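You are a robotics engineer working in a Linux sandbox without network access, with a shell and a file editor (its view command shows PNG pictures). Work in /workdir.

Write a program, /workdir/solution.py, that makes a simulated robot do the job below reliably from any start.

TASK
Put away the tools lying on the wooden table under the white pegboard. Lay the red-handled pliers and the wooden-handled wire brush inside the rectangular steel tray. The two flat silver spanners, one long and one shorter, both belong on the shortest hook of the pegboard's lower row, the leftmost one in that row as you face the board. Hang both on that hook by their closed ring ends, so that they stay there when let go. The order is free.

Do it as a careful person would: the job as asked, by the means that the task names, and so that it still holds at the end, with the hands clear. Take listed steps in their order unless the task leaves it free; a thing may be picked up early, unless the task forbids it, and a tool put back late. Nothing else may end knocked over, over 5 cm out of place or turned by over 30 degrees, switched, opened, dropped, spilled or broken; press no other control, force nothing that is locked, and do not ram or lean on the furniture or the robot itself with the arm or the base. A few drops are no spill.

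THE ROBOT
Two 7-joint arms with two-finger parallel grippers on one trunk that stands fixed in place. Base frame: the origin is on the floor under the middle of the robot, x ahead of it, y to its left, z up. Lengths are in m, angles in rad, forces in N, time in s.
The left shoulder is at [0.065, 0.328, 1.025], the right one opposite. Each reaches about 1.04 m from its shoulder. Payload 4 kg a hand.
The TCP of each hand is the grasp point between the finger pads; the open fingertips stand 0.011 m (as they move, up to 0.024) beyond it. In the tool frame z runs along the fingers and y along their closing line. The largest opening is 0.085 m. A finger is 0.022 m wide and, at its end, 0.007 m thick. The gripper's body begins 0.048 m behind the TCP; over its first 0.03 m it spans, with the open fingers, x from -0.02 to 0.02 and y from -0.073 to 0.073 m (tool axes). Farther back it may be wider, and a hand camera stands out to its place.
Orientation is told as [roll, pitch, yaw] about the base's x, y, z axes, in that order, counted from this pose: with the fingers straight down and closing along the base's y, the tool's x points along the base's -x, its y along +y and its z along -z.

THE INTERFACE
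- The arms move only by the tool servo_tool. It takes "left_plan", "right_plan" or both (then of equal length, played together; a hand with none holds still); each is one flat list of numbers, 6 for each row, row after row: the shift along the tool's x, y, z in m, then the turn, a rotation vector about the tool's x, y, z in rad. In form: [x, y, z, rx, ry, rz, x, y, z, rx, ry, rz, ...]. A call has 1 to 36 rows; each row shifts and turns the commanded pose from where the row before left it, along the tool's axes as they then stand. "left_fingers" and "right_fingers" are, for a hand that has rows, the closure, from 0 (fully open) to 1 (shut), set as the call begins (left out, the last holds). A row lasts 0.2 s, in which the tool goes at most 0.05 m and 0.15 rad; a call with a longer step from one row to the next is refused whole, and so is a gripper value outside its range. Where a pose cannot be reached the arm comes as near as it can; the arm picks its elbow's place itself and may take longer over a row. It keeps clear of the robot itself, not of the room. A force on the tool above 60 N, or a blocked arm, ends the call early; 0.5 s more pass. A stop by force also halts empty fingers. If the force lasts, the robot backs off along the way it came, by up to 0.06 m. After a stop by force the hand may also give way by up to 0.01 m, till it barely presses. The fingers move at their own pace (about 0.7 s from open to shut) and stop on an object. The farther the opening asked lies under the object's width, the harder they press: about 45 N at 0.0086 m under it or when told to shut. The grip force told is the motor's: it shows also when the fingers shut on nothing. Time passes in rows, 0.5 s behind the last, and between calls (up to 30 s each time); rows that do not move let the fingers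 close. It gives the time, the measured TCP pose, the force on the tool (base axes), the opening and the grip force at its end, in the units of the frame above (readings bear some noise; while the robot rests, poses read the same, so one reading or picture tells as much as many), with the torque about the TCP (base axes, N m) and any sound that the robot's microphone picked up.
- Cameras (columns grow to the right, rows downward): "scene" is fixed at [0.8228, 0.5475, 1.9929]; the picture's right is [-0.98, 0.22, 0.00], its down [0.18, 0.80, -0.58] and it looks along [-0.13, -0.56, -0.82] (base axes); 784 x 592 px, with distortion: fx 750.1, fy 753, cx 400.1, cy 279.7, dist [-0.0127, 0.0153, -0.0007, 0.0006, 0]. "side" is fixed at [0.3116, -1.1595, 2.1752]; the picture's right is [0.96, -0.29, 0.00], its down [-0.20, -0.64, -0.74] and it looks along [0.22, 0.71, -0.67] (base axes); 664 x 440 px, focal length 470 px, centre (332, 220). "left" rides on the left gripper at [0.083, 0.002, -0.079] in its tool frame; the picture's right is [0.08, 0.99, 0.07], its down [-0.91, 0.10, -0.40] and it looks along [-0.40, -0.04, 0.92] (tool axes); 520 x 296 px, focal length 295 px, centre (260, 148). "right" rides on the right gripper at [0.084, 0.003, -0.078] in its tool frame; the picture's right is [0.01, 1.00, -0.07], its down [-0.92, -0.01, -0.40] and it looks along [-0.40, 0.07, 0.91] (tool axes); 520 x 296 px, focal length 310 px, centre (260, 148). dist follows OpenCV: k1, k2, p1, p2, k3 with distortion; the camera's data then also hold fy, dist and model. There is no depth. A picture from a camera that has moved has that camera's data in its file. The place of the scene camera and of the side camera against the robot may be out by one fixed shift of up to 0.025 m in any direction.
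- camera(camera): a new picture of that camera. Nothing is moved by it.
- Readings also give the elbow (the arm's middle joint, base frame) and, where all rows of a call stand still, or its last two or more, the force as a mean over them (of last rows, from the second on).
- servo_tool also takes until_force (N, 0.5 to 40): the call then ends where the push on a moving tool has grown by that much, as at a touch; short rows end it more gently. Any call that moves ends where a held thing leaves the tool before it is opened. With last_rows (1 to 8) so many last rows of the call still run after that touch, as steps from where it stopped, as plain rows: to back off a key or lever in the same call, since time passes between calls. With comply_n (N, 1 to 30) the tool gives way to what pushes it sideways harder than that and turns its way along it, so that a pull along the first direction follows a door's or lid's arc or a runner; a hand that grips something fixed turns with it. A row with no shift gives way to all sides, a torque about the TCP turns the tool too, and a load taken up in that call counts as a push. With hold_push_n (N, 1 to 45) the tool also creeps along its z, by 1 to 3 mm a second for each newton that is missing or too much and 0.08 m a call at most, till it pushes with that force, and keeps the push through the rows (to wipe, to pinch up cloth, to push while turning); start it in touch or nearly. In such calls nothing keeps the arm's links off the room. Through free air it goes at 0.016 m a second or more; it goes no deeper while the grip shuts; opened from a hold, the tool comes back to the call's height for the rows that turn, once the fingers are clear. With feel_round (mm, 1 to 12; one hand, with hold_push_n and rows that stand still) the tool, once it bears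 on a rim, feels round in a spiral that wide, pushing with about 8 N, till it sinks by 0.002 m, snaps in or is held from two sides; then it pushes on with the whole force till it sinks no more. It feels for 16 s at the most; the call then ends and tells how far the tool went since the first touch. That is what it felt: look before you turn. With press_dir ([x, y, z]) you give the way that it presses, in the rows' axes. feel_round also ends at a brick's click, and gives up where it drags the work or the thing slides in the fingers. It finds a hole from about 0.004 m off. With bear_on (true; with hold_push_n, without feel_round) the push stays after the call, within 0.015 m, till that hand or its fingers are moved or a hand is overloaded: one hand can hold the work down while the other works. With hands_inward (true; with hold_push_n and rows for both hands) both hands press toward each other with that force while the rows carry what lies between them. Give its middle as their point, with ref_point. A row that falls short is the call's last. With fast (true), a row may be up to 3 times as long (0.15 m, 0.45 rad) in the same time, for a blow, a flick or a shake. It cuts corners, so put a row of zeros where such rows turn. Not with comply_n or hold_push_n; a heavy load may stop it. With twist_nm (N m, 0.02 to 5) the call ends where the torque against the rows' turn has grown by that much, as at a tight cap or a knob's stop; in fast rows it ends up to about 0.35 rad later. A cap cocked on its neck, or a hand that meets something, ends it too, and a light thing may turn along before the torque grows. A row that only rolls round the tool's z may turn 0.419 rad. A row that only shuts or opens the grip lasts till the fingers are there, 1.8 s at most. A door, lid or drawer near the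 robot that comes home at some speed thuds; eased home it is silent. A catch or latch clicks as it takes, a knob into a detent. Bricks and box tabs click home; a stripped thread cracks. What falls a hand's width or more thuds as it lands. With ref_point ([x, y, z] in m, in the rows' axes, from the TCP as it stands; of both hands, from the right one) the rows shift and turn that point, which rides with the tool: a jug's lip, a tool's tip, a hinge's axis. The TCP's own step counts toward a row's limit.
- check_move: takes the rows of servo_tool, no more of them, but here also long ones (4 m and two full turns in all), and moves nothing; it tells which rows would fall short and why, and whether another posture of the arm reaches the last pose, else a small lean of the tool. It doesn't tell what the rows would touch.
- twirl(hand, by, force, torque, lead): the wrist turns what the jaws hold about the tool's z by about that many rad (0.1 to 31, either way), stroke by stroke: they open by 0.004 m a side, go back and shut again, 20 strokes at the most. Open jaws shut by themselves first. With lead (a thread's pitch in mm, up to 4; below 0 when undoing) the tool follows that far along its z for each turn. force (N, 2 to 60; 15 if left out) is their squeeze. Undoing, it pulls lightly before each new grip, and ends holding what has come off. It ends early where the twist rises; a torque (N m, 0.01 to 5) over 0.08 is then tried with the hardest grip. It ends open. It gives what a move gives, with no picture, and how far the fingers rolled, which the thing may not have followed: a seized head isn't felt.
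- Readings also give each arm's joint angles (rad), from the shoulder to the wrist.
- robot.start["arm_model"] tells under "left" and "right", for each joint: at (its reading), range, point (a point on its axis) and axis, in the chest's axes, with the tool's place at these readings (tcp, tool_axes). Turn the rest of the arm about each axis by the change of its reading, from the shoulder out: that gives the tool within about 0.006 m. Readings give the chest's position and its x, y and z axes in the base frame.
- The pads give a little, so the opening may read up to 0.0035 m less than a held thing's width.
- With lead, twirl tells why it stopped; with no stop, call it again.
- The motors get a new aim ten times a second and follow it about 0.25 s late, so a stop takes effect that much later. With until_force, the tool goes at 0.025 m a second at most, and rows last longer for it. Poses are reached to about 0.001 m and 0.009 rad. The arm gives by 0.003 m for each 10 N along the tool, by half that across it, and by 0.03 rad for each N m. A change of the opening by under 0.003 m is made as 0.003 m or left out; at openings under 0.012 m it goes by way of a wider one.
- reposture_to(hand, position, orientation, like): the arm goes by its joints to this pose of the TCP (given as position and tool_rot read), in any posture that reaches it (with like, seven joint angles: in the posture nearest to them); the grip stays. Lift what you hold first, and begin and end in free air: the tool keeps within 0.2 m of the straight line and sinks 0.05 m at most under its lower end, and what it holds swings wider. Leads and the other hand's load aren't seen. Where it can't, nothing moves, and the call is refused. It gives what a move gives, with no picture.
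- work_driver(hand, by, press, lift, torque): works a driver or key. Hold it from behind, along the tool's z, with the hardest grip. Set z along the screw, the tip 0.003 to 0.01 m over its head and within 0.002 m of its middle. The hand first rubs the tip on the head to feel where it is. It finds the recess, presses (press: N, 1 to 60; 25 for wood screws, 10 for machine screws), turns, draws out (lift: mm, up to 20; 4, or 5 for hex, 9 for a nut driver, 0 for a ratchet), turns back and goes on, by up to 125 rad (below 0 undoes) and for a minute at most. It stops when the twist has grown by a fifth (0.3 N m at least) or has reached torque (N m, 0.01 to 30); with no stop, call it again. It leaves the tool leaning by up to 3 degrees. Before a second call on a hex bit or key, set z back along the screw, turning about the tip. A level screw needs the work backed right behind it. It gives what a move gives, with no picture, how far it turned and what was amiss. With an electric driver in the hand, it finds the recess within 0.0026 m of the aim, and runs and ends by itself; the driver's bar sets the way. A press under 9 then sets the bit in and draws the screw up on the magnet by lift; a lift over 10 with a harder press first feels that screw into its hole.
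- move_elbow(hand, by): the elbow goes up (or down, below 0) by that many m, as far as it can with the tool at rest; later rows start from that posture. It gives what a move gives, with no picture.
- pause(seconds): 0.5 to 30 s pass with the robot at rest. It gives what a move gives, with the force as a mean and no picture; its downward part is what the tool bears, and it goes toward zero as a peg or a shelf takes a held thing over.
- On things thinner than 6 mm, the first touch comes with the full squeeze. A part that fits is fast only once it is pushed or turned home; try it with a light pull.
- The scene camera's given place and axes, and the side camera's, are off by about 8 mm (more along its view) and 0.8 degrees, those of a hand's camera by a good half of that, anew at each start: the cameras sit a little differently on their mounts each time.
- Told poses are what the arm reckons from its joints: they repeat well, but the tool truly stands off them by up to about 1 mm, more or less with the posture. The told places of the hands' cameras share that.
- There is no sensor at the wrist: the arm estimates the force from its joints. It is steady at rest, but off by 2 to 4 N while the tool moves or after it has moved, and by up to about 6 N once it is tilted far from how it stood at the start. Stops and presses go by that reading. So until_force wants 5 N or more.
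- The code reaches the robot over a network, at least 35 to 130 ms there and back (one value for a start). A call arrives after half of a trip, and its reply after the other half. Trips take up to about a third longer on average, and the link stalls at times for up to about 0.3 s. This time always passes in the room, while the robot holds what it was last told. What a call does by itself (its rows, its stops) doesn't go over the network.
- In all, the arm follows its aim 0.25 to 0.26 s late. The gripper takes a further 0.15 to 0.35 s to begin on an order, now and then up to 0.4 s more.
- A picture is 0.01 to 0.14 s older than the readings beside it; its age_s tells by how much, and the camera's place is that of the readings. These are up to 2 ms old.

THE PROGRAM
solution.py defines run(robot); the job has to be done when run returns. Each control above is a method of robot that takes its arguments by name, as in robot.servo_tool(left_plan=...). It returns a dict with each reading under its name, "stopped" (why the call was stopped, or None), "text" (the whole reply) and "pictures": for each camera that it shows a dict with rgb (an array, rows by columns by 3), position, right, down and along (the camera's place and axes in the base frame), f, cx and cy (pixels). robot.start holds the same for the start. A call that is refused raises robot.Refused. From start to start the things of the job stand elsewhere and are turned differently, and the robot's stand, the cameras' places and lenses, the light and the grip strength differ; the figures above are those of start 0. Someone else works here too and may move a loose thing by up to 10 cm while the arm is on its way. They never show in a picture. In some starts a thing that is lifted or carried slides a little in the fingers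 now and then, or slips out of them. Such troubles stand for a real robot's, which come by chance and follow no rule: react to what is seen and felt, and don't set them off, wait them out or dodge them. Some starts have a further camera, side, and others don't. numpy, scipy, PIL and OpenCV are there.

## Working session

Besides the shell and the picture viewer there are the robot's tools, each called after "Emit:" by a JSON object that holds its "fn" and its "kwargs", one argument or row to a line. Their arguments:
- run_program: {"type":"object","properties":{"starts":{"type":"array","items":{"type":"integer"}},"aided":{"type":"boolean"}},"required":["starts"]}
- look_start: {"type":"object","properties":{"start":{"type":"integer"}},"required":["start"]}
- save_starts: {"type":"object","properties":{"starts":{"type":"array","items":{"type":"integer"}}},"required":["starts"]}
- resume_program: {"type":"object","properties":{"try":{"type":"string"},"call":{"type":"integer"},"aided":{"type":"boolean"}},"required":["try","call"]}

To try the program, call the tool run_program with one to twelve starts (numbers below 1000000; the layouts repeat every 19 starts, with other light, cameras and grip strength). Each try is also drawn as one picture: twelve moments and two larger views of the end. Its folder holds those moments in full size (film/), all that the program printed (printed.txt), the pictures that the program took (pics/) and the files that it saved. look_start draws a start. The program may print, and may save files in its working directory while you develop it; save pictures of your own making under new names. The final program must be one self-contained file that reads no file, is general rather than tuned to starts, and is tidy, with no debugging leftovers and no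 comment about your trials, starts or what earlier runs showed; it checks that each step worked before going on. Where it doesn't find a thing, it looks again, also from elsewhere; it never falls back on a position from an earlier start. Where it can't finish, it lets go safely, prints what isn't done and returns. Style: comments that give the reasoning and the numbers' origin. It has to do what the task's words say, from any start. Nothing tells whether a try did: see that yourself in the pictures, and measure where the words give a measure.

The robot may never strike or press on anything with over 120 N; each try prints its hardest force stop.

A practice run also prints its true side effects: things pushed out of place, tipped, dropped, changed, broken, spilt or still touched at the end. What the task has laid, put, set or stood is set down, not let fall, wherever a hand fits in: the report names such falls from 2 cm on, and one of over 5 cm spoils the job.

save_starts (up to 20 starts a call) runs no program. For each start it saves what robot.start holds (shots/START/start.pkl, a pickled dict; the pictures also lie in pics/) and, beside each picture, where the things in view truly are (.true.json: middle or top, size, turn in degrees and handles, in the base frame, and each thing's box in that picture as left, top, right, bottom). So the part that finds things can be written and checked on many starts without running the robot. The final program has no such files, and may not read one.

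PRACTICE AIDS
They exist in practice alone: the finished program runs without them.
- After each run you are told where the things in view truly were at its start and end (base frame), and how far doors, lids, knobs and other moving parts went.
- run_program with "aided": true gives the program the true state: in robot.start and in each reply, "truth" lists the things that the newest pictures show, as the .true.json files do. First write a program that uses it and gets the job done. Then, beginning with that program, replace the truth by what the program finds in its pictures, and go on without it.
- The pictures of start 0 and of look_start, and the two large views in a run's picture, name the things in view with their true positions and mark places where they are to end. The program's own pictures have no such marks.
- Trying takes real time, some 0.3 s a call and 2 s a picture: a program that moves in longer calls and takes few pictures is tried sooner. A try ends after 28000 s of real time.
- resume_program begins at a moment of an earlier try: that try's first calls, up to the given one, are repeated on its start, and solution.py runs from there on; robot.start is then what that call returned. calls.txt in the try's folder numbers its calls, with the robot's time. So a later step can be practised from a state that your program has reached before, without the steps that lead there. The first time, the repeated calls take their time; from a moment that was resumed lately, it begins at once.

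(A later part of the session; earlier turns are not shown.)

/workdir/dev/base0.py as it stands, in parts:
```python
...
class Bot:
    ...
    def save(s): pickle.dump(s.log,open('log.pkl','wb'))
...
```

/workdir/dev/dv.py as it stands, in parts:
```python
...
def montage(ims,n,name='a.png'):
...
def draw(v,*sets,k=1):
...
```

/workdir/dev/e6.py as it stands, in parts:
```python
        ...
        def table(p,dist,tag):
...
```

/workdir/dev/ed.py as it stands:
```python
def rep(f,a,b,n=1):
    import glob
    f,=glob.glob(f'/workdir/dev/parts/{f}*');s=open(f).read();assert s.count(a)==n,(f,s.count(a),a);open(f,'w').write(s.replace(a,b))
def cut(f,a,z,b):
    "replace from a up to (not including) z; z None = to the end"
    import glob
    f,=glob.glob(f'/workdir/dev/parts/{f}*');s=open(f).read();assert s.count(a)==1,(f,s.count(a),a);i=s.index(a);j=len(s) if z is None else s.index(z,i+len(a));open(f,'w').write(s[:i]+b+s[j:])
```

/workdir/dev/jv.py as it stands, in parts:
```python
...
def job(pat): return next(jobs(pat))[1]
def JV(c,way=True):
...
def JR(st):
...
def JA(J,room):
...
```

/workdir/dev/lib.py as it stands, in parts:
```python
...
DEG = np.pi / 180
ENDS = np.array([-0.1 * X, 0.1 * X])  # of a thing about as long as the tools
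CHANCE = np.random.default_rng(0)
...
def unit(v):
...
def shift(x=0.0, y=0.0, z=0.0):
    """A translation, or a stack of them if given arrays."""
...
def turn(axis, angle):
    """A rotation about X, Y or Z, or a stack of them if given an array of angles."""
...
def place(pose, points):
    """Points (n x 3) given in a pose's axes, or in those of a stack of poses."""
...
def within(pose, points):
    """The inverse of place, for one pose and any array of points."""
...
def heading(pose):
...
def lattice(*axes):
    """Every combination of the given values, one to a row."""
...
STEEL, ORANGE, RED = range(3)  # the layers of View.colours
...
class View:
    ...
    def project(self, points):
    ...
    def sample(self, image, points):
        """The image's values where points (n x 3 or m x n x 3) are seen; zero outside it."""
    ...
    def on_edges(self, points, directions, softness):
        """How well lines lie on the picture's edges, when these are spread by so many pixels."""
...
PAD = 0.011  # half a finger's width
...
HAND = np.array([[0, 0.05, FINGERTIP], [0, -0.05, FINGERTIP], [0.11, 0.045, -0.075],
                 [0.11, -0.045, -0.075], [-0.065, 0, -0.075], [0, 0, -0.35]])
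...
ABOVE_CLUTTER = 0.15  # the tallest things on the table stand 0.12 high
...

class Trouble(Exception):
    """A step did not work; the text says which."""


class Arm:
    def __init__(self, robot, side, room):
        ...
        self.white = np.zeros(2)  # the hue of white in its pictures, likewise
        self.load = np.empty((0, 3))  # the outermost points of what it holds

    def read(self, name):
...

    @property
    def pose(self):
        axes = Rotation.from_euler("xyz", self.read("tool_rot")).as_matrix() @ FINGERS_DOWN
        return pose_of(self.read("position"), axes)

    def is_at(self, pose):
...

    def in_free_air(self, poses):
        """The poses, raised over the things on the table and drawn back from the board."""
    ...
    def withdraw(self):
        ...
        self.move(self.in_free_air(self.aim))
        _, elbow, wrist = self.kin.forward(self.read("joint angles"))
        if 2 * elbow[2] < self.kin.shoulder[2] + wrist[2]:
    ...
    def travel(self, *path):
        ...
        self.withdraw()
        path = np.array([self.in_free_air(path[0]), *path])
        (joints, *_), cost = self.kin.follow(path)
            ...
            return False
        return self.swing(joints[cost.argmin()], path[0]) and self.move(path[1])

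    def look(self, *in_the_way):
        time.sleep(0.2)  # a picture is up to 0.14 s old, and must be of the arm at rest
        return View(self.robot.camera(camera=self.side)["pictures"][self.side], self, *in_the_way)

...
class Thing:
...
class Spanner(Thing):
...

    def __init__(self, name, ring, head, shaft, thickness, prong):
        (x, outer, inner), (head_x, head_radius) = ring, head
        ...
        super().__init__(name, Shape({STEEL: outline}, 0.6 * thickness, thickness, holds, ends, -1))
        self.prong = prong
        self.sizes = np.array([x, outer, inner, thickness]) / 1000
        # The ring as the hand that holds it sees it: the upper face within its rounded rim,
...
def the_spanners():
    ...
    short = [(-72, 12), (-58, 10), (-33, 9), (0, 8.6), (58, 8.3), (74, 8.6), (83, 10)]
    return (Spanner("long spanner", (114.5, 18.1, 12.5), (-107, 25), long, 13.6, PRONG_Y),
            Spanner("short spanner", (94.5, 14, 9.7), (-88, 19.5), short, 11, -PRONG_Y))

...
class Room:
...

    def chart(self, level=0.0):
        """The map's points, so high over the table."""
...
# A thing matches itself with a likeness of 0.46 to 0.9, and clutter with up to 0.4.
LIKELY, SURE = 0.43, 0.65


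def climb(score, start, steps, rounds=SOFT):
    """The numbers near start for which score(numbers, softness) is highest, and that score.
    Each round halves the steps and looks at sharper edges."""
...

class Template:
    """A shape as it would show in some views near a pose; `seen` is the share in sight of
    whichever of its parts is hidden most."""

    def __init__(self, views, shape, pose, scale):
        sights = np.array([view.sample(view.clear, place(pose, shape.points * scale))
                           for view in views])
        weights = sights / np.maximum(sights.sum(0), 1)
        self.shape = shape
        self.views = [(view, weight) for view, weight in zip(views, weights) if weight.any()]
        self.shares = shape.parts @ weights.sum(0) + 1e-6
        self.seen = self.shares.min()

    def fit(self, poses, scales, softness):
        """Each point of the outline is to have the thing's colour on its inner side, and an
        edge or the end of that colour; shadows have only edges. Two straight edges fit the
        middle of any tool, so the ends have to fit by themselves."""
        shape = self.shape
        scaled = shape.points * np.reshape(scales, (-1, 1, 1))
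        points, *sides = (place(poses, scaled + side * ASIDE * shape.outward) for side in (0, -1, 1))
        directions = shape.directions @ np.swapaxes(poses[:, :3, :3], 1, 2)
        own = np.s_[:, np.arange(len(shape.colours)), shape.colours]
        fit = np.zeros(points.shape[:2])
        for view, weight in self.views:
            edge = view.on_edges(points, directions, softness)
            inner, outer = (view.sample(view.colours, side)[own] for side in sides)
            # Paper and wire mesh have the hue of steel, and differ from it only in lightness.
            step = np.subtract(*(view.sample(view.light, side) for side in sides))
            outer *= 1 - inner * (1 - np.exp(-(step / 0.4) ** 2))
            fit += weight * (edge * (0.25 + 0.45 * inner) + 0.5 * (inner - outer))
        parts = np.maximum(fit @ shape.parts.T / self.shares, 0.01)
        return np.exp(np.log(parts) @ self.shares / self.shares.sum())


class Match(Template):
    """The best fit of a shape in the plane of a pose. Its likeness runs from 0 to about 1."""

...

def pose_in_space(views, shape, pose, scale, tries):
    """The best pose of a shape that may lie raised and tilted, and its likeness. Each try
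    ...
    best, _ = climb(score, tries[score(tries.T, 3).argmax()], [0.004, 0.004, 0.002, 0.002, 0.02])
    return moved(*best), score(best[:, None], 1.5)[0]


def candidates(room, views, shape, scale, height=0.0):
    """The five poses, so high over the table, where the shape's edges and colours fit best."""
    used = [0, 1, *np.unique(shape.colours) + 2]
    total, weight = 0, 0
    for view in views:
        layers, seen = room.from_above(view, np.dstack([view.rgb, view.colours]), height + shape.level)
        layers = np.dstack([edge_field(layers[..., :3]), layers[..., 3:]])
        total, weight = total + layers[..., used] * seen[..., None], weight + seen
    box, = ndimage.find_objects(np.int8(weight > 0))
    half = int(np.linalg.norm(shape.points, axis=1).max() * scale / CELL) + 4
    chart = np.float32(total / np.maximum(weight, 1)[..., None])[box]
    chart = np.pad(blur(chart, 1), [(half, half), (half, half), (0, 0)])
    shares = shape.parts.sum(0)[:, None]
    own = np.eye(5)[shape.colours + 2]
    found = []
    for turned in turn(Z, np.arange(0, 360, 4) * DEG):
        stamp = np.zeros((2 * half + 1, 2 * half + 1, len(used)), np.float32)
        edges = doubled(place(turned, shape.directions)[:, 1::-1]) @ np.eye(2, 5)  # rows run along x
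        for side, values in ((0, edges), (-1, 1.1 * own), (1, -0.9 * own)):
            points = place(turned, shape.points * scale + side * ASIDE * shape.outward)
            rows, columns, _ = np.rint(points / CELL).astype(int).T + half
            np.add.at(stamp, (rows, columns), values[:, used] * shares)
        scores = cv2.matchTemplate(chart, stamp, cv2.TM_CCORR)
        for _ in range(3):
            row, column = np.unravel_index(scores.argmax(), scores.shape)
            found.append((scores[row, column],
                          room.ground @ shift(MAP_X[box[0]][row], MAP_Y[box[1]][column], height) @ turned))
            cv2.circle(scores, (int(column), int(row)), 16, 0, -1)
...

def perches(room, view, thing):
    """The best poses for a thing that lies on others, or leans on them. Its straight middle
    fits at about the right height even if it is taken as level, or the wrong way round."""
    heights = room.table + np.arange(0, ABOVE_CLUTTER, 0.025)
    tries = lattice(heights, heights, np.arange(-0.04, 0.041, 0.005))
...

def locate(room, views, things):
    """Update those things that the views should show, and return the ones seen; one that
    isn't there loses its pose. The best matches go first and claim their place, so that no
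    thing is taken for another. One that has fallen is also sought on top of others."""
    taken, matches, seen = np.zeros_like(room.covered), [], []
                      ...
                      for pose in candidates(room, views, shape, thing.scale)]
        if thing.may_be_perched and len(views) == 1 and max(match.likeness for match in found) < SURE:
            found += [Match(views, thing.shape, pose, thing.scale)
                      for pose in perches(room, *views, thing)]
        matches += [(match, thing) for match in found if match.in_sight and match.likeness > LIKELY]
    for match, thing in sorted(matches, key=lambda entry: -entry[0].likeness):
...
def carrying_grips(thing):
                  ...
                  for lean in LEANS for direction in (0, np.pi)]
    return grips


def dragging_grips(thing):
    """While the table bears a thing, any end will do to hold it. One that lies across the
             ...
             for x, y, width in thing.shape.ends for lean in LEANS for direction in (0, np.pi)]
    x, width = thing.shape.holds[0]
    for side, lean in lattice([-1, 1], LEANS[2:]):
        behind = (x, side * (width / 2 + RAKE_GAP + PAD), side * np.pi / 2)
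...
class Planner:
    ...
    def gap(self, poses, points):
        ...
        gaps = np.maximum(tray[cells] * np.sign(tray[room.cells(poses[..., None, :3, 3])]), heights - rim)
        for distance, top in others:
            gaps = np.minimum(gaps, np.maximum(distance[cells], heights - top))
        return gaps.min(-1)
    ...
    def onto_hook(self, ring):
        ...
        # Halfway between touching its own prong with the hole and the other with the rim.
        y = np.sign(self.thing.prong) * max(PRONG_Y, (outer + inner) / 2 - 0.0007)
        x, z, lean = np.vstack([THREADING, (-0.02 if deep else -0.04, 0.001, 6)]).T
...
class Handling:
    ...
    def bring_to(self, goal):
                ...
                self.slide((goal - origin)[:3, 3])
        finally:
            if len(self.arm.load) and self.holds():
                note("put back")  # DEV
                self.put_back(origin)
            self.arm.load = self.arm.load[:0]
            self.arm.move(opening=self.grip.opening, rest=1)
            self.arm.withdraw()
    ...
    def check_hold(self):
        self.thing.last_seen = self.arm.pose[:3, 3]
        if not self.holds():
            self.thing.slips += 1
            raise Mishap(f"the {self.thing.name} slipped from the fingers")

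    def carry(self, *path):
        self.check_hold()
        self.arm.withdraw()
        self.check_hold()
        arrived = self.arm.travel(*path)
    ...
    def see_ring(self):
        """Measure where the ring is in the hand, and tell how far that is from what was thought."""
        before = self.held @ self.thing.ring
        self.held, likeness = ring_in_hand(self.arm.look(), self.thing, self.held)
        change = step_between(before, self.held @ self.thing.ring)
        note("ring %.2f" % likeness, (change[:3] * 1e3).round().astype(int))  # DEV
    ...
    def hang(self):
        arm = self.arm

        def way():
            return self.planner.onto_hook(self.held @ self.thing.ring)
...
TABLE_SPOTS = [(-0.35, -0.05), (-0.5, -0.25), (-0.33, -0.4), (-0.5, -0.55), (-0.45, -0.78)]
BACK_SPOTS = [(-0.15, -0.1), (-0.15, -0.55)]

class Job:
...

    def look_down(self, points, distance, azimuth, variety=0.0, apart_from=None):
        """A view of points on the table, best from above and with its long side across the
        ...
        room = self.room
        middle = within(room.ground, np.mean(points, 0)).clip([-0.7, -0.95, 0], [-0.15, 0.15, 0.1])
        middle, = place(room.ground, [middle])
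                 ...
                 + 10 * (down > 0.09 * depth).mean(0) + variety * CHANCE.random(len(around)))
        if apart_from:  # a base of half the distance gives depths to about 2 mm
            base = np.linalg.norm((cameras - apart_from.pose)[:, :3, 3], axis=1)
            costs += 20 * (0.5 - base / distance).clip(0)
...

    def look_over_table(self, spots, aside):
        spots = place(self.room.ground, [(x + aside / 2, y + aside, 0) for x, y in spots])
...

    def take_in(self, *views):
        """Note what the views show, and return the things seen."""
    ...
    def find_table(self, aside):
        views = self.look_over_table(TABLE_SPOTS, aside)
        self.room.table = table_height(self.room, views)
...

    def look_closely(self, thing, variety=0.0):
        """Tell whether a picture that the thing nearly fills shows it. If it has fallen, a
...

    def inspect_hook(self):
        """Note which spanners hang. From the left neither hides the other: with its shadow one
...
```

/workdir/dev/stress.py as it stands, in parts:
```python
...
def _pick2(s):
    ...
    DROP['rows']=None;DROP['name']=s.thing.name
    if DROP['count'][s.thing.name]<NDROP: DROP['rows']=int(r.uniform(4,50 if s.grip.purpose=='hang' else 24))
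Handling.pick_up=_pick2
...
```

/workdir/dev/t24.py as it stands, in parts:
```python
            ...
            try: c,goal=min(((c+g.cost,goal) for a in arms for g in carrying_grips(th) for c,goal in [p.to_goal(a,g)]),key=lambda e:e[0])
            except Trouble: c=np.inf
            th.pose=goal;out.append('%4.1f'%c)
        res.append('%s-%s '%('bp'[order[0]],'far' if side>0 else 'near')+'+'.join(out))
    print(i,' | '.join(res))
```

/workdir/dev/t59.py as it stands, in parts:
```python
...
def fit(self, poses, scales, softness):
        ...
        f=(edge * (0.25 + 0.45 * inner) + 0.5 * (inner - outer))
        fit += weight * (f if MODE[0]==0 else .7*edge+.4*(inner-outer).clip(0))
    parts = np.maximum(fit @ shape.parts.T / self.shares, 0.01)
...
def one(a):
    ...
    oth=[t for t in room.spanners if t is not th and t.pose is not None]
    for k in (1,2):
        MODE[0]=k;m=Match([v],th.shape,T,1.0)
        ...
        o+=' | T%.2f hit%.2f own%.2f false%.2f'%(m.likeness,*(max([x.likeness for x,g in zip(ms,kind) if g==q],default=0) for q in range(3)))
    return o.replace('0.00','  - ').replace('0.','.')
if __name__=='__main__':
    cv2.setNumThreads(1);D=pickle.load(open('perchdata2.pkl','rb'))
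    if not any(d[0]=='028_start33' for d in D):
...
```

```bash
cd /workdir/dev; cat > p16.py <<'E'
from ed import *
cut('65','    heights = room.table + np.arange(0, ABOVE_CLUTTER, 0.025)','\n\ndef locate','''    poses = [pose for height in (0.02, 0.06, 0.1)
             for pose in candidates(room, [view], thing.shape, thing.scale, height)[:3]]
    for step in (0.03, 0.0125):  # the first round gets the axis right, the second the ends
        heights = room.table + np.arange(0, ABOVE_CLUTTER, step)
        tries = lattice(heights, heights, np.arange(-0.045, 0.045, step / 4))
        found = [pose_in_space([view], thing.shape, pose @ turn(Z, angle), thing.scale, tries)
                 for pose in poses for angle in (0, np.pi)]
        poses = [pose for pose, _ in sorted(found, key=lambda entry: -entry[1])[:3]]
    return poses
''')
E
python p16.py; sh mk.sh; sed -i 's/for k in (1,2)/for k in (0,2)/; s/o+=. | T%.2f hit/o+=" s%.1f"%m.seen*(k==0)+'"'"' | T%.2f hit/' t59.py; time OMP_NUM_THREADS=1 timeout 570 python t59.py
```

```text
028_start18  62 s1.0 | T.53 hit.54 own.42 false.39 | T.47 hit.48 own.38 false.35
028_start18  64 s1.0 | T.52 hit.53 own.40 false.38 | T.47 hit.48 own.36 false.33
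028_start18  65 s.2 | T.49 hit  -  own.35 false  -  | T.45 hit  -  own.33 false  - 
028_start22  64 s1.0 | T.61 hit.63 own.47 false  -  | T.55 hit.56 own.42 false  - 
028_start22  66 s.0 | T.53 hit  -  own.28 false.20 | T.48 hit  -  own.24 false.18
028_start22  71 s.1 | T.52 hit  -  own.38 false.22 | T.49 hit  -  own.36 false.18
028_start24  70 s1.0 | T.65 hit.66 own.43 false.37 | T.58 hit.59 own.39 false.35
028_start24  72 s.0 | T.48 hit  -  own.26 false  -  | T.44 hit  -  own.24 false  - 
028_start24 135 s1.0 | T.62 hit.63 own.43 false.39 | T.56 hit.57 own.37 false.34
028_start28  47 s1.0 | T.63 hit.64 own.52 false  -  | T.58 hit.59 own.47 false  - 
028_start28  50 s.8 | T.58 hit.59 own.49 false  -  | T.54 hit.55 own.45 false  - 
027_start18  40 s1.0 | T.66 hit.66 own.42 false.36 | T.58 hit.59 own.38 false.32
027_start18  44 s.5 | T.65 hit  -  own.47 false.23 | T.58 hit  -  own.42 false.22
029_start22  92 s1.0 | T.43 hit  -  own.49 false  -  | T.45 hit  -  own.48 false  - 
029_start22  93 s.3 | T.68 hit  -  own.51 false  -  | T.62 hit  -  own.46 false  - 
029_start33  51 s1.0 | T.26 hit.26 own.17 false.48 | T.38 hit.39 own.25 false.43
028_start33  76 s1.0 | T.24 hit  -  own.40 false.25 | T.45 hit  -  own.41 false.22
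028_start33  92 s1.0 | T.25 hit  -  own.39 false.25 | T.46 hit  -  own.41 false.23
028_start33 101 s1.0 | T.23 hit  -  own.39 false.26 | T.45 hit  -  own.41 false.23
real	3m56.233s
user	7m3.262s
sys	0m16.734s
```

```bash
cd /workdir/dev; python - <<'E'
import pickle
D=pickle.load(open('perchdata2.pkl','rb'));pickle.dump([d for d in D if d[1] not in(65,66,71,72,44,93,101,135)],open('perchdata2.pkl','wb'))
s=open('t59.py').read()
s=s.replace('for k in (0,2)','for k in (1,2)').replace('.7*edge+.4*(inner-outer).clip(0)','edge+.15*(inner-outer).clip(0)').replace('" s%.1f"%m.seen*(k==0)+','')
s=s.replace("    return o.replace","""        b=max(ms,key=lambda x:x.likeness);x,y=np.int32(v.project(m.pose[:3,3]));im=np.pad(draw(v,place(b.pose,th.shape.points*b.scale),k=1),[(130,130),(130,130),(0,0)])[y+30:y+230,x:x+260];np.save('/tmp/b_%s_%d_%d.npy'%(s,i,k),im)
    return o.replace""")
s+="    montage([np.load('/tmp/b_%s_%d_%d.npy'%(*d[:2],k)) for k in(1,2) for d in D[-4:]+D[:1]],5)\n"
open('t59.py','w').write(s)
E
OMP_NUM_THREADS=1 timeout 570 python t59.py
```

```text
028_start18  62 | T.32 hit.27 own.29 false.22 | T.41 hit.36 own.37 false.29
028_start18  64 | T.32 hit.28 own.29 false.21 | T.41 hit.42 own.31 false.28
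028_start22  64 | T.39 hit.42 own.29 false  -  | T.50 hit.52 own.36 false  - 
028_start24  70 | T.41 hit.42 own.26 false.26 | T.52 hit.53 own.33 false.32
028_start28  47 | T.41 hit.41 own.34 false  -  | T.52 hit.52 own.43 false  - 
028_start28  50 | T.38 hit.33 own.29 false  -  | T.48 hit.48 own.39 false  - 
027_start18  40 | T.37 hit.37 own.23 false.18 | T.49 hit.48 own.31 false.25
029_start22  92 | T.36 hit  -  own.38 false  -  | T.43 hit  -  own.46 false  - 
029_start33  51 | T.38 hit.39 own.24 false.30 | T.43 hit.43 own.27 false.38
028_start33  76 | T.48 hit  -  own.31 false.15 | T.53 hit  -  own.38 false.20
028_start33  92 | T.49 hit  -  own.30 false.15 | T.54 hit  -  own.38 false.20
```

View /workdir/dev/a.png

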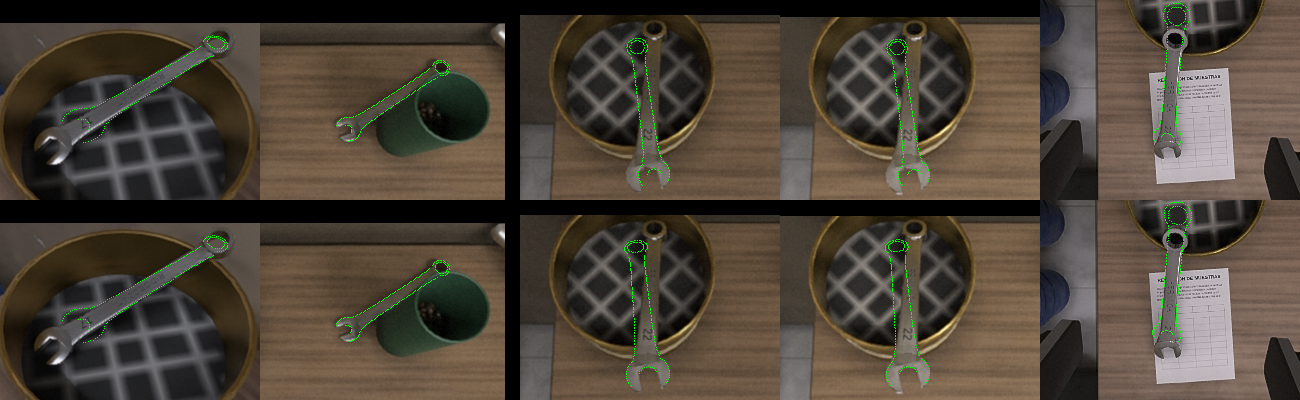

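```bash
cd /workdir/dev; cat > p17.py <<'E'
from ed import *
cut('65','class Template:','class Match(','''class Template:
    """A shape as it would show in some views near a pose. `seen` is the share in sight of
    whichever of its parts is hidden most, and `trust` how far steel is taken to look grey."""

    def __init__(self, views, shape, pose, scale, trust=1.0):
        sights = np.array([view.sample(view.clear, place(pose, shape.points * scale))
                           for view in views])
        weights = sights / np.maximum(sights.sum(0), 1)
        self.shape, self.trust = shape, np.where(shape.colours == STEEL, trust, 1)
        self.views = [(view, weight) for view, weight in zip(views, weights) if weight.any()]
        self.shares = shape.parts @ weights.sum(0) + 1e-6
        self.seen = self.shares.min()

    def fit(self, poses, scales, softness, ends_count=1):
        """Each point of the outline is to have the thing's colour on its inner side, and an
        edge or the end of that colour; shadows have only edges. Two straight edges fit the
        middle of any tool, so the ends have to fit by themselves."""
        shape = self.shape
        scaled = shape.points * np.reshape(scales, (-1, 1, 1))
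        points, *sides = (place(poses, scaled + off * shape.outward) for off in (0, -ASIDE, ASIDE))
        directions = shape.directions @ np.swapaxes(poses[:, :3, :3], 1, 2)
        own = np.s_[:, np.arange(len(shape.colours)), shape.colours]
        fit = np.zeros(points.shape[:2])
        for view, weight in self.views:
            edge = view.on_edges(points, directions, softness)
            inner, outer = (view.sample(view.colours, side)[own] for side in sides)
            # Paper and wire mesh have the hue of steel, and differ from it only in lightness.
            step = np.subtract(*(view.sample(view.light, side) for side in sides))
            outer *= 1 - inner * (1 - np.exp(-(step / 0.4) ** 2))
            in_colour = edge * (0.25 + 0.45 * inner) + 0.5 * (inner - outer)
            fit += weight * (self.trust * in_colour + (1 - self.trust) * edge)
        parts = np.maximum(fit @ shape.parts.T / self.shares, 0.01)
        return np.exp(np.average(np.log(parts), 1, self.shares * [ends_count, 1, ends_count]))


''')
cut('65','def pose_in_space(','def candidates(','')
rep('65','def candidates(room, views, shape, scale, height=0.0):','def candidates(room, views, shape, scale, height=0.0, trust=1.0):')
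rep('65','own = np.eye(5)[shape.colours + 2]','own = np.diag([0, 0, trust, 1, 1])[shape.colours + 2]')
cut('65','def perches(','def locate(','''def fit_in_space(views, thing, pose):
    """The best pose, raised and tilted at will, whose axis lies in the first picture where that
    of the given pose does, and its likeness. The other pictures first tell the heights of this
    axis by the straight middle; then the ends tell the place along it and the way round."""
    shape, eye = thing.shape, views[0].pose[:3, 3]

    def refined(pose, tries, ends_count):
        template = Template(views, shape, pose, thing.scale, MIRRORING)
        sights = place(pose, ENDS + shape.level * Z) - eye

        def moved(back, front, x, y, angle):
            a, b = (eye + np.multiply.outer(1 + rise / sight[2], sight)
                    for rise, sight in zip((back, front), sights))
            dx, dy, dz = unit(b - a).T
            return (shift(*(a + b).T / 2) @ turn(Z, np.arctan2(dy, dx) + angle)
                    @ turn(Y, -np.arcsin(dz)) @ shift(x, y, -shape.level))

        def score(numbers, softness):
            return template.fit(moved(*numbers), thing.scale, softness, ends_count)

        best, _ = climb(score, tries[score(tries.T, 3).argmax()],
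                        [0.004, 0.004, 0.002 * ends_count, 0.002, 0.02])
        return moved(*best), score(best[:, None], 1.5)[0] * (template.seen > 0.6)

    return refined


''')
cut('65','''        return moved(*best), score(best[:, None], 1.5)[0] * (template.seen > 0.6)''','def locate(','''        return moved(*best)

    def likeness(pose):
        template = Template(views, shape, pose, thing.scale, MIRRORING)
        return template.fit(pose[None], thing.scale, 1.5)[0] * (template.seen > 0.6)

    rises = np.arange(-0.02, ABOVE_CLUTTER + 0.02, 0.006) + room.table - pose[2, 3]
    axis = refined(pose, lattice(rises, rises, [0], [0], [0]), 0)
    slides = lattice(*[(-0.008, 0, 0.008)] * 2, np.arange(-0.06, 0.06, 0.003), [0], [0])
    pose = max((refined(axis @ turn(Z, angle), slides, 1) for angle in (0, np.pi)), key=likeness)
    return pose, likeness(pose)


def locate_in_space(room, views, thing):
    """Update the pose of a thing that has fallen, and so may lie on others or lean on them."""
    poses = [] if thing.pose is None else [thing.pose]
    for height in (0.01, 0.06, 0.11):
        poses += candidates(room, views[:1], thing.shape, thing.scale, height, MIRRORING)[:3]
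    others = [room.mask_of(body(other)) for other in room.lying(room.tray, thing)]
    thing.pose, best = None, LIKELY_IN_SPACE
    for pose, likeness in (fit_in_space(views, thing, pose, room.table) for pose in poses):
        axis = room.cells(place(pose, np.linspace(*ENDS)))
        if likeness > best and all(other[axis].mean() < 0.6 for other in others):
            # The outline of a rounded thing isn't at one level, so its height is a little vague.
            is_flat = pose[2, 3] - room.table < 0.2 * thing.shape.top + 0.004
            thing.pose, best = room.laid_flat(pose) if is_flat else pose, likeness
    note("3d %.2f" % best, thing.pose is None or ((place(thing.pose, ENDS)[:, 2] - room.table) * 1e3).round().astype(int))  # DEV


''')
rep('65','def fit_in_space(views, thing, pose):','def fit_in_space(views, thing, pose, table):')
rep('65','0.006) + room.table - pose[2, 3]','0.006) + table - pose[2, 3]')
rep('65','''LIKELY, SURE = 0.43, 0.65
''','''LIKELY, SURE = 0.43, 0.65
# Steel mirrors what it has fallen on, so then its colour counts only this much. Edges alone fit
# less well, but so does clutter in several views at once.
MIRRORING, LIKELY_IN_SPACE = 0.25, 0.2
''')
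rep('65',''' One that has fallen is also sought on top of others.''','')
cut('65','        if thing.may_be_perched and len(views) == 1','        matches += [(match','')
E
python p17.py; sh mk.sh; cat > t60.py <<'E'
from jv import *
import lib
from multiprocessing import Pool
def one(a):
    s,I,n=a;J=job(s);vs=[JV(J['views'][i]) for i in I];room=JR(J['views'][I[0]]);th=room.by[n];th.pose=None;t=time.process_time()
    locate_in_space(room,vs,th);o='%s %s %s %s %.0fs'%(s,I,n[0],lib.NOTES[-1],time.process_time()-t)
    ms=[m for m in J['moves'] if m['call']=='camera']
    tr=[x for x in ms[I[0]].get('truth') or [] if abs(x.get('size',[0])[0]-{'l':.264,'s':.215,'p':.173,'w':.266}[n[0]])<.012 and x['name'][-4:]==n[-4:]]
    if th.pose is not None and tr: o+=' err %s tilt %s'%(((place(th.pose,[[0,0,th.shape.top/2]])[0]-tr[0]['centre'])*1e3).round(),tr[0]['tilt'])
    return o+' base %s'%np.round([np.linalg.norm((v.pose-vs[0].pose)[:3,3]) for v in vs[1:]],2)
L,S='long spanner','short spanner'
D=[('028_start18',(62,64,65),L),('028_start22',(64,66,71),L),('028_start24',(70,72,135),L),('028_start28',(47,50),L),('027_start18',(40,44),L),('028_start33',(76,92,101),L),('029_start22',(92,93),S),('029_start22',(93,92),S),('029_start33',(51,48,56),S),('029_start33',(51,48,56),L),('029_start28',(47,49,50),S),('029_start22',(88,89),S),('029_start22',(90,91),S),('029_start33',(57,58),S)]
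if __name__=='__main__':
    cv2.setNumThreads(1)
    with Pool(2) as P:
        for o in P.imap(one,D): print(o,flush=True)
E
OMP_NUM_THREADS=1 timeout 570 python t60.py
```

```text
028_start18 (62, 64, 65) l 3d 0.37 [ 20 105]  18s err [ 0. -0.  3.] tilt 28 base [0.03 0.26]
028_start22 (64, 66, 71) l 3d 0.47 [ 16 120]  16s err [-2. -1. -1.] tilt 33 base [0.13 0.24]
028_start24 (70, 72, 135) l 3d 0.45 [ 10 102]  20s err [-2. -1. -3.] tilt 28 base [0.2 0. ]
028_start28 (47, 50) l 3d 0.45 [10 99]  14s err [ 0. -1. -6.] tilt 30 base [0.07]
027_start18 (40, 44) l 3d 0.45 [ 94 101]  16s base [0.04]
028_start33 (76, 92, 101) l 3d 0.32 [131  49]  23s err [-10.  13.  -9.] tilt 15 base [0. 0.]
029_start22 (92, 93) s 3d 0.42 [ 67 123]  10s err [-2. -2. -0.] tilt 18 base [0.17]
029_start22 (93, 92) s 3d 0.42 [ 68 122]  10s err [-1. -2. -0.] tilt 18 base [0.17]
029_start33 (51, 48, 56) s 3d 0.27 [0 0]  13s err [-1.  1.  1.] tilt 179 base [0.17 0.45]
029_start33 (51, 48, 56) l 3d 0.23 [159  96]  15s err [382. 272. 128.] tilt 1 base [0.17 0.45]
029_start28 (47, 49, 50) s 3d 0.24 [0 0]  15s err [-62. 286. -12.] tilt 115 base [0.05 0.26]
029_start22 (88, 89) s 3d 0.20 True  12s base [0.16]
029_start22 (90, 91) s 3d 0.20 True  11s base [0.24]
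029_start33 (57, 58) s 3d 0.35 [0 0]  12s err [-0.  0.  1.] tilt 179 base [0.14]
```

```bash
cd /workdir/dev; python - <<'E'
from jv import *
J=job('028_start18');c=J['views'][89];v=JV(c);b=c['state']['board'];e=within(b,v.pose[:3,3])
ray=lambda p:np.r_[(np.array(p)-v.centre)/v.focal,1]@v.pose[:3,:3].T@b[:3,:3]
r=ray((317,193));p=e-r*e[0]/r[0];print(p.round(3));r=ray((345,218));print((e+r*(p[1]-e[1])/r[1]).round(3),(e+r*(p[2]-e[2])/r[2]).round(3),b[2,3]-c['state']['table'])
print([k for k in [m for m in J['moves'] if m['call']=='camera'][5]])
E
cat > p18.py <<'E'
from ed import *
rep('65','MIRRORING, LIKELY_IN_SPACE = 0.25, 0.2\n','MIRRORING, LIKELY_IN_SPACE = 0.25, 0.28\n')
rep('65','''# Steel mirrors what it has fallen on, so then its colour counts only this much. Edges alone fit
# less well, but so does clutter in several views at once.''','''# Steel mirrors what it has fallen on, so then its colour is hardly trusted. In several views at
# once a thing then matches with 0.35 or more, and clutter with up to 0.24.''')
cut('65','def locate_in_space(','    for height in','''def locate_in_space(room, views, thing, *guesses):
    """Update the pose of a thing that has fallen, and so may lie on others or lean on them."""
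    poses = [pose for pose in guesses if pose is not None]
''')
cut('30','    def in_free_air(','        _, elbow, wrist','''    def raised(self, poses):
        """The poses, raised over the things on the table."""
        lowest = place(poses, np.vstack([HAND, self.load]))[..., 2].min(-1)
        return shift(z=np.maximum(self.room.table + ABOVE_CLUTTER - lowest, 0)) @ poses

    def in_free_air(self, poses):
        """The poses, raised and drawn back from the board."""
        board = self.room.board
        if board is None:
            return poses
        nearest = within(board, place(poses, np.vstack([HAND, self.load])))[..., 0].max(-1)
        back = np.multiply.outer(-board[:3, 0], np.maximum(nearest + OFF_BOARD, 0))
        return shift(*back) @ self.raised(poses)

    def withdraw(self):
        """Go into free air, and bring up an elbow that has rolled under."""
        self.move(self.raised(self.aim), self.in_free_air(self.aim))
''')
rep('30','np.array([self.in_free_air(path[0]), *path])','np.array([self.in_free_air(path[0]), self.raised(path[0]), *path])')
rep('30','self.move(path[1])','self.move(*path[1:3])')
rep('30','''        return View(self.robot.camera(camera=self.side)["pictures"][self.side], self, *in_the_way)''','''        self.reply = self.robot.camera(camera=self.side)
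        return View(self.reply["pictures"][self.side], self, *in_the_way)''')
rep('70','''        for distance, top in others:
''','''        # The board's shelf is 0.44 m over the table, and all is lifted before it is drawn back.
        from_shelf = np.maximum(-0.15 - MAP_X[cells[0]], 0.44 - ABOVE_CLUTTER - heights)
        gaps = np.minimum(gaps, np.where(from_shelf < 0.02, -1, 1))
        for distance, top in others:
''')
rep('80','''        self.held, likeness = ring_in_hand(self.arm.look(), self.thing, self.held)
''','''        self.check_hold()
        self.held, likeness = ring_in_hand(view, self.thing, self.held)
''')
rep('80','        before = self.held @ self.thing.ring\n','        before, view = self.held @ self.thing.ring, self.arm.look()\n')
rep('80','''        self.thing.last_seen = self.arm.pose[:3, 3]
        if not self.holds''','''        self.thing.last_seen = (self.arm.pose @ self.held)[:3, 3]
        if not self.holds''')
# prongs by order
rep('50','shaft, thickness, prong):','shaft, thickness):')
rep('50','        self.prong = prong\n','        self.prong = 1  # the one it was last brought to: 1 is the left, -1 the right\n')
rep('50',', PRONG_Y),',"),");rep('50',', -PRONG_Y))',"))")
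rep('70','np.sign(self.thing.prong)','self.room.free_prong')
rep('60','''    def chart(self''','''    @property
    def free_prong(self):
        return -self.hung[0].prong if self.hung else 1

    def chart(self''')
rep('80','''        arm = self.arm

        def way():''','''        arm, self.thing.prong = self.arm, self.room.free_prong

        def way():''')
cut('70','    x, width = thing.shape.holds[0]\n    for side','    return grips\n\n\ndef hanging','''    middle, width = thing.shape.holds[0]
    for off, side, lean in lattice([0, -0.08, 0.08], [-1, 1], LEANS[2:]):
        behind = (middle + off, side * (width / 2 + RAKE_GAP + PAD), side * np.pi / 2)
        grips.append(Grip(thing, "rake", behind, 0.05, lean * DEG, 10 + 100 * abs(off)))
''')
rep('90','BACK_SPOTS = [(-0.15, -0.1), (-0.15, -0.55)]','BACK_SPOTS = [(-0.1, -0.1), (-0.1, -0.55)]')
rep('90','[-0.15, 0.15, 0.1])','[-0.06, 0.15, 0.12])')
rep('90','apart_from=None):','apart_from=()):')
rep('90','''        if apart_from:  # a base of half the distance gives depths to about 2 mm
            base = np.linalg.norm((cameras - apart_from.pose)[:, :3, 3], axis=1)''','''        for view in apart_from:  # a base of half the distance gives depths to about 2 mm
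            base = np.linalg.norm((cameras - view.pose)[:, :3, 3], axis=1)''')
cut('90','    def look_closely(','    def inspect_hook(','''    def look_in_space(self, thing, view, aim, *guesses):
        """Look again from two more sides, and tell whether the thing is there at any height."""
        views = [view]
        while len(views) < 3:
            views.append(self.look_down(*aim, apart_from=views))
        locate_in_space(self.room, views, thing, *guesses)
        return thing.pose is not None

    def look_closely(self, thing, variety=0.0):
        """Tell whether a picture that the thing nearly fills shows it."""
        before = thing.pose
        if before is None:
            return False
        distance = 0.42 if thing is self.room.tray else 0.32
        aim = place(before, thing.outline), distance, heading(before) + np.pi / 2, variety
        view = self.look_down(*aim)
        seen = thing in self.take_in(view)
        if thing.may_be_perched:
            return self.look_in_space(thing, view, aim, before, thing.pose)
        return seen

    def look_around(self, thing, spot, variety):
        """Tell whether the thing is within some 20 cm of a spot."""
        note("wide")  # DEV
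        aim = [(*spot[:2], self.room.table)], 0.5, heading(self.room.board), variety
        view = self.look_down(*aim)
        self.take_in(view)
        if self.look_closely(thing, variety + 1):
            return True
        return (thing.may_be_perched and self.look_in_space(thing, view, aim)
                and self.look_closely(thing, variety + 1))

    def find(self, thing, variety):
        """Look where the thing was, around that place, on the hook, over the whole table, and
        last on top of all that stands there."""
        room = self.room
        if self.look_closely(thing, variety):
            return True
        if thing.last_seen is not None and self.look_around(thing, thing.last_seen, variety):
            return True
        if thing in room.spanners:
            self.inspect_hook()
            if thing in room.hung:
                return True
        note("all")  # DEV
        spots = self.spots(BACK_SPOTS + TABLE_SPOTS, CHANCE.uniform(-0.07, 0.07))
        self.take_in(*self.look_over(spots))
        if self.look_closely(thing, variety + 2):
            return True
        thing.may_be_perched = thing is not room.tray
        return any(self.look_around(thing, spot, variety + 1) for spot in spots[::-1])

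''')
cut('90','    def look_over_table(','    def take_in(','''    def spots(self, spots, aside):
        """These spots of the table, those of the arm at work first."""
        spots = place(self.room.ground, [(x + aside / 2, y + aside, 0) for x, y in spots])
        return sorted(spots, key=lambda spot: self.by_distance(spot)[0] is not self.busy)

    def look_over(self, spots):
        return [self.look_down([spot], 0.48, heading(self.room.board)) for spot in spots]

''')
rep('90','self.look_over_table(TABLE_SPOTS, aside)','self.look_over(self.spots(TABLE_SPOTS, aside))')
E
python p18.py; sh mk.sh; cat > t61.py <<'E'
from t60 import *
for s,I,n in D[:9]+[('029_start26',None,'wire brush')]:
    J=job(s)
    if I: vs=[JV(J['views'][i]) for i in I];room=JR(J['views'][I[0]]);th=room.by[n];locate_in_space(room,vs,th)
    else: room=JR(J['end']);th=room.by[n]
    if th.pose is None: print(s,'none');continue
    arms=JA(J,room);p=Planner(room,th);cost,a,g,goal=p.next_move(arms,0)
    print(s,n,'move %.0f'%cost,g and (g.purpose,a.side,(g.pose[:2,3]*1e3).round(),'lean%.0f'%(np.arcsin(g.pose[2,0])/DEG),'gap%.0f'%(p.gap(th.pose[None],g.taking)[0]*1e3),'wrist',within(room.ground,place(th.pose@g.pose,[-.35*Z]))))
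E
python t61.py
```

```text
[ 0.   -0.1  -0.19]
[-0.09 -0.1  -0.2 ] [-0.1  -0.1  -0.19] 0.6580757179643193
['stopped', 'taken', 'call', 'tag', 'args', 'side', 'truth']
028_start18 long spanner move 7 ('lay', 'left', array([-3.,  0.]), 'lean0', 'gap22', 'wrist', array([[-0.58,  0.06,  0.4 ]]))
028_start22 long spanner move 7 ('lay', 'left', array([-3.,  0.]), 'lean0', 'gap26', 'wrist', array([[-0.53,  0.  ,  0.38]]))
028_start24 long spanner move 8 ('lay', 'left', array([-3.,  0.]), 'lean0', 'gap40', 'wrist', array([[-0.47, -0.02,  0.39]]))
028_start28 long spanner move 7 ('lay', 'left', array([-3.,  0.]), 'lean0', 'gap52', 'wrist', array([[-0.45, -0.26,  0.39]]))
027_start18 long spanner move 58 ('lay', 'left', array([8., 0.]), 'lean18', 'gap-7', 'wrist', array([[-0.39,  0.02,  0.45]]))
028_start33 long spanner move inf None
029_start22 short spanner move 60 ('lay', 'left', array([ 7., -0.]), 'lean-22', 'gap-8', 'wrist', array([[-0.34,  0.06,  0.4 ]]))
029_start22 short spanner move 60 ('lay', 'left', array([ 7., -0.]), 'lean-22', 'gap-8', 'wrist', array([[-0.33,  0.06,  0.4 ]]))
029_start33 none
029_start26 wire brush move 183 ('rake', 'right', array([106., -38.]), 'lean45', 'gap-2', 'wrist', array([[-0.43, -0.32,  0.28]]))
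```

```bash
cd /workdir/dev; cat > p19.py <<'E'
from ed import *
rep('30','''        self.reply = self.robot.camera(camera=self.side)
        return View(self.reply["pictures"][self.side], self, *in_the_way)''','''        return View(self.robot.camera(camera=self.side)["pictures"][self.side], self, *in_the_way)''')
rep('80','''        self.check_hold()
        self.held, likeness = ring_in_hand(view, self.thing, self.held)
''','''        self.held, likeness = ring_in_hand(self.arm.look(), self.thing, self.held)
''')
rep('80','        before, view = self.held @ self.thing.ring, self.arm.look()\n','        before = self.held @ self.thing.ring\n')
cut('80','''        finally:
            if len(self.arm.load) and self.holds():''','            self.arm.move(opening=self.grip.opening, rest=1)','''        except Trouble:
            if len(self.arm.load):
                self.arm.move(rest=1)  # for fresh readings: a slip may be behind the trouble
                self.check_hold()
                note("put back")  # DEV
                self.put_back(origin)
            raise
        finally:
''')
rep('80','''            self.thing.slips += 1
''','''            self.arm.load = NOTHING
            self.thing.slips += 1
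''')
rep('80','self.arm.load = self.arm.load[:0]','self.arm.load = NOTHING')
rep('30','self.load = np.empty((0, 3))','self.load = NOTHING')
rep('30','\n\nclass Trouble(','NOTHING = np.empty((0, 3))\n\n\nclass Trouble(')
cut('70','    middle, width = thing.shape.holds[0]\n    for off','    return grips\n\n\ndef hanging','''    x, width = thing.shape.holds[0]
    for side, lean in lattice([-1, 1], LEANS[2:]):
        behind = (x, side * (width / 2 + RAKE_GAP + PAD), side * np.pi / 2)
        grips.append(Grip(thing, "rake", behind, 0.05, lean * DEG, 10))
''')
cut('70',"        # The board's shelf is 0.44",'        for distance, top in others','''        # The board's shelf is 0.1 m deep and 0.46 m over the table; the hand needs room to rise.
        gaps[(MAP_X[cells[0]] > -0.14) & (heights > 0.43 - ABOVE_CLUTTER)] = -1
''')
E
python p19.py; sh mk.sh; grep -n -B3 -A3 "^NOTHING" parts/30_arm.py
python - <<'E'
s=open('stress.py').read()
s=s.replace("    if DROP['count'][s.thing.name]<NDROP: DROP['rows']=int(r.uniform(4,50 if s.grip.purpose=='hang' else 24))","    if DROP['count'][s.thing.name]<NDROP and s.grip.purpose=='hang': DROP['rows']=int(r.uniform(14,50))")
open('stress2.py','w').write(s)
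E
cat lib.py stress2.py > ../solution.py; rm -rf parts_030; cp -r parts parts_030
```

```text
13-PARKED = np.array([-1, -0.55, 0, 1, 0, 1.65, 0])  # folded up and turned from the other arm
14-ABOVE_CLUTTER = 0.15  # the tallest things on the table stand 0.12 high
15-OFF_BOARD = 0.19  # the longest hooks stand out by 0.15
16:NOTHING = np.empty((0, 3))
17-
18-
19-class Trouble(Exception):
```

Emit:
{"fn": "run_program", "kwargs": {
  "starts": [22,26,28,33,40,21],
  "aided": true
}}

```text
start 22: the program ran to its end; ended at 934 s after 422 calls; force stops 0; side effects: none; picture: runs/030_start22/film.png
truly, at the start (base frame, m): pliers middle [0.473, 0.026, 0.762], turned -63.0 degrees; sample tray middle [0.68, -0.464, 0.777], turned -119.0 degrees; wire brush middle [0.763, -0.06, 0.775], turned 91.0 degrees; spanner middle [0.602, 0.02, 0.76], turned 94.0 degrees; bottom left pegboard hook top [1.006, 0.306, 1.417], turned -85.0 degrees; spanner middle [0.679, 0.033, 0.759], turned -79.0 degrees; intake form middle [0.563, 0.282, 0.755], its own corners [[0.448, 0.339, 0.755], [0.47, 0.193, 0.755], [0.678, 0.224, 0.755], [0.656, 0.371, 0.755]], 100% lying open
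truly, at the end (base frame, m): pliers middle [0.625, -0.469, 0.766], turned -111.0 degrees; sample tray middle [0.68, -0.464, 0.777], turned -119.0 degrees; wire brush middle [0.723, -0.491, 0.779], turned -104.0 degrees; spanner middle [0.998, 0.293, 1.292], turned -162.0 degrees; bottom left pegboard hook top [1.006, 0.306, 1.417], turned -85.0 degrees; spanner middle [1.021, 0.317, 1.314], turned -160.0 degrees; paint brush middle [1.035, 0.13, 1.515], turned -175.0 degrees
er, self.use(arm), grip).bring_to(goal)
    ~~~~~~~~~~~~~~~~~~~~~~~~~~~~~~~~~~~~~~~~~~~~~~~^^^^^^
  File "solution.py", line 1460, in bring_to
    self.arm.withdraw()
    ~~~~~~~~~~~~~~~~~^^
  File "solution.py", line 444, in withdraw
    self.reply = self.robot.move_elbow(hand=self.side, by=0.5)
                 ~~~~~~~~~~~~~~~~~~~~~^^^^^^^^^^^^^^^^^^^^^^^^
  File "solution.py", line 1967, in f
    try: o=getattr(s.r,n)(**k)
           ~~~~~~~~~~~~~~^^^^^
           ~~~~~~~~~~~~^^
Refused: 0.5 is not a number from -0.4 to 0.4

3 REFUSED

start 26: the program ran to its end; ended at 1112 s after 499 calls; force stops 0; side effects: none; picture: runs/030_start26/film.png
truly, at the start (base frame, m): pliers middle [0.518, -0.191, 0.776], turned 32.0 degrees; sample tray middle [0.589, -0.538, 0.79], turned -86.0 degrees; wire brush middle [0.74, -0.083, 0.788], turned 65.0 degrees; spanner middle [0.5, 0.001, 0.774], turned -88.0 degrees; bottom left pegboard hook top [1.02, 0.274, 1.43], turned -87.0 degrees; spanner middle [0.624, -0.032, 0.773], turned 109.0 degrees; intake form middle [0.577, 0.259, 0.768], its own corners [[0.463, 0.319, 0.769], [0.482, 0.173, 0.768], [0.69, 0.199, 0.768], [0.671, 0.346, 0.768]], 100% lying open
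truly, at the end (base frame, m): pliers middle [0.549, -0.577, 0.78], turned -80.0 degrees; sample tray middle [0.589, -0.538, 0.79], turned -86.0 degrees; wire brush middle [0.633, -0.538, 0.792], turned -70.0 degrees; spanner middle [1.01, 0.261, 1.305], turned -164.0 degrees; bottom left pegboard hook top [1.02, 0.274, 1.43], turned -87.0 degrees; spanner middle [1.034, 0.284, 1.327], turned -163.0 degrees; paint brush middle [1.045, 0.097, 1.528], turned -177.0 degrees
5 <All four tools are put away.>

start 28: the program ran to its end; ended at 1122 s after 464 calls; force stops 0; side effects: none; picture: runs/030_start28/film.png
truly, at the start (base frame, m): pliers middle [0.543, -0.107, 0.775], turned -98.0 degrees; sample tray middle [0.685, -0.336, 0.79], turned -104.0 degrees; wire brush middle [0.751, -0.039, 0.788], turned 84.0 degrees; spanner middle [0.517, 0.159, 0.773], turned -88.0 degrees; bottom left pegboard hook top [0.994, 0.436, 1.43], turned -83.0 degrees; spanner middle [0.658, 0.038, 0.772], turned 103.0 degrees; intake form middle [0.552, 0.395, 0.768], its own corners [[0.435, 0.447, 0.768], [0.463, 0.302, 0.768], [0.669, 0.342, 0.768], [0.641, 0.487, 0.768]], 100% lying open
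truly, at the end (base frame, m): pliers middle [0.667, -0.299, 0.779], turned 76.0 degrees; sample tray middle [0.685, -0.336, 0.79], turned -104.0 degrees; wire brush middle [0.735, -0.344, 0.792], turned 61.0 degrees; spanner middle [0.935, 0.316, 0.773], turned -150.0 degrees; bottom left pegboard hook top [0.994, 0.436, 1.43], turned -83.0 degrees; spanner middle [1.007, 0.448, 1.327], turned -155.0 degrees; paint brush middle [1.03, 0.261, 1.528], turned -173.0 degrees
4 <Not put away: long spanner.>

start 33: the program ran to its end; ended at 739 s after 330 calls; force stops 0; side effects: none; picture: runs/030_start33/film.png
truly, at the start (base frame, m): pliers middle [0.489, -0.277, 0.759], turned 97.0 degrees; sample tray middle [0.635, -0.586, 0.774], turned -159.0 degrees; wire brush middle [0.689, -0.339, 0.772], turned -9.0 degrees; spanner middle [0.564, -0.087, 0.757], turned 80.0 degrees; bottom left pegboard hook top [1.022, 0.216, 1.414], turned -84.0 degrees; spanner middle [0.668, -0.128, 0.756], turned 107.0 degrees
truly, at the end (base frame, m): pliers middle [0.661, -0.532, 0.763], turned -166.0 degrees; sample tray middle [0.635, -0.586, 0.774], turned -159.0 degrees; wire brush middle [0.653, -0.629, 0.776], turned 14.0 degrees; spanner middle [1.013, 0.203, 1.289], turned -164.0 degrees; bottom left pegboard hook top [1.022, 0.216, 1.414], turned -84.0 degrees; spanner middle [1.035, 0.227, 1.311], turned -162.0 degrees; paint brush middle [1.054, 0.04, 1.512], turned -174.0 degrees
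3 <All four tools are put away.>

start 40: the program ran to its end; ended at 2112 s after 737 calls; force stops 0; side effects: none; picture: runs/030_start40/film.png
truly, at the start (base frame, m): pliers middle [0.495, 0.306, 0.759], turned -34.0 degrees; sample tray middle [0.896, 0.041, 0.774], turned -88.0 degrees; wire brush middle [0.808, 0.286, 0.772], turned -124.0 degrees; spanner middle [0.432, 0.499, 0.757], turned -119.0 degrees; bottom left pegboard hook top [0.646, 0.905, 1.414], turned -43.0 degrees; spanner middle [0.649, 0.393, 0.756], turned -53.0 degrees
truly, at the end (base frame, m): pliers middle [0.879, -0.013, 0.763], turned -53.0 degrees; sample tray middle [0.896, 0.041, 0.774], turned -88.0 degrees; wire brush middle [0.927, 0.048, 0.776], turned 115.0 degrees; spanner middle [0.508, 0.865, 0.862], turned -137.0 degrees; bottom left pegboard hook top [0.646, 0.905, 1.414], turned -43.0 degrees; spanner middle [0.511, 0.861, 0.856], turned 8.0 degrees; paint brush middle [0.786, 0.794, 1.512], turned -134.0 degrees
5 <Not put away: short spanner, long spanner.>

start 21: the program ran to its end; ended at 2080 s after 762 calls; force stops 0; side effects: none; picture: runs/030_start21/film.png
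truly, at the start (base frame, m): pliers middle [0.495, 0.306, 0.759], turned -34.0 degrees; sample tray middle [0.896, 0.041, 0.774], turned -88.0 degrees; wire brush middle [0.808, 0.286, 0.772], turned -124.0 degrees; spanner middle [0.432, 0.499, 0.757], turned -119.0 degrees; bottom left pegboard hook top [0.646, 0.905, 1.414], turned -43.0 degrees; spanner middle [0.649, 0.393, 0.756], turned -53.0 degrees
truly, at the end (base frame, m): pliers middle [0.869, 0.045, 0.763], turned 129.0 degrees; sample tray middle [0.896, 0.041, 0.774], turned -88.0 degrees; wire brush middle [0.928, 0.048, 0.776], turned 115.0 degrees; spanner middle [0.646, 0.919, 1.287], turned -116.0 degrees; bottom left pegboard hook top [0.646, 0.905, 1.414], turned -43.0 degrees; spanner middle [0.654, 0.867, 0.756], turned -86.0 degrees; paint brush middle [0.786, 0.794, 1.512], turned -134.0 degrees
4 <Not put away: short spanner.>
```

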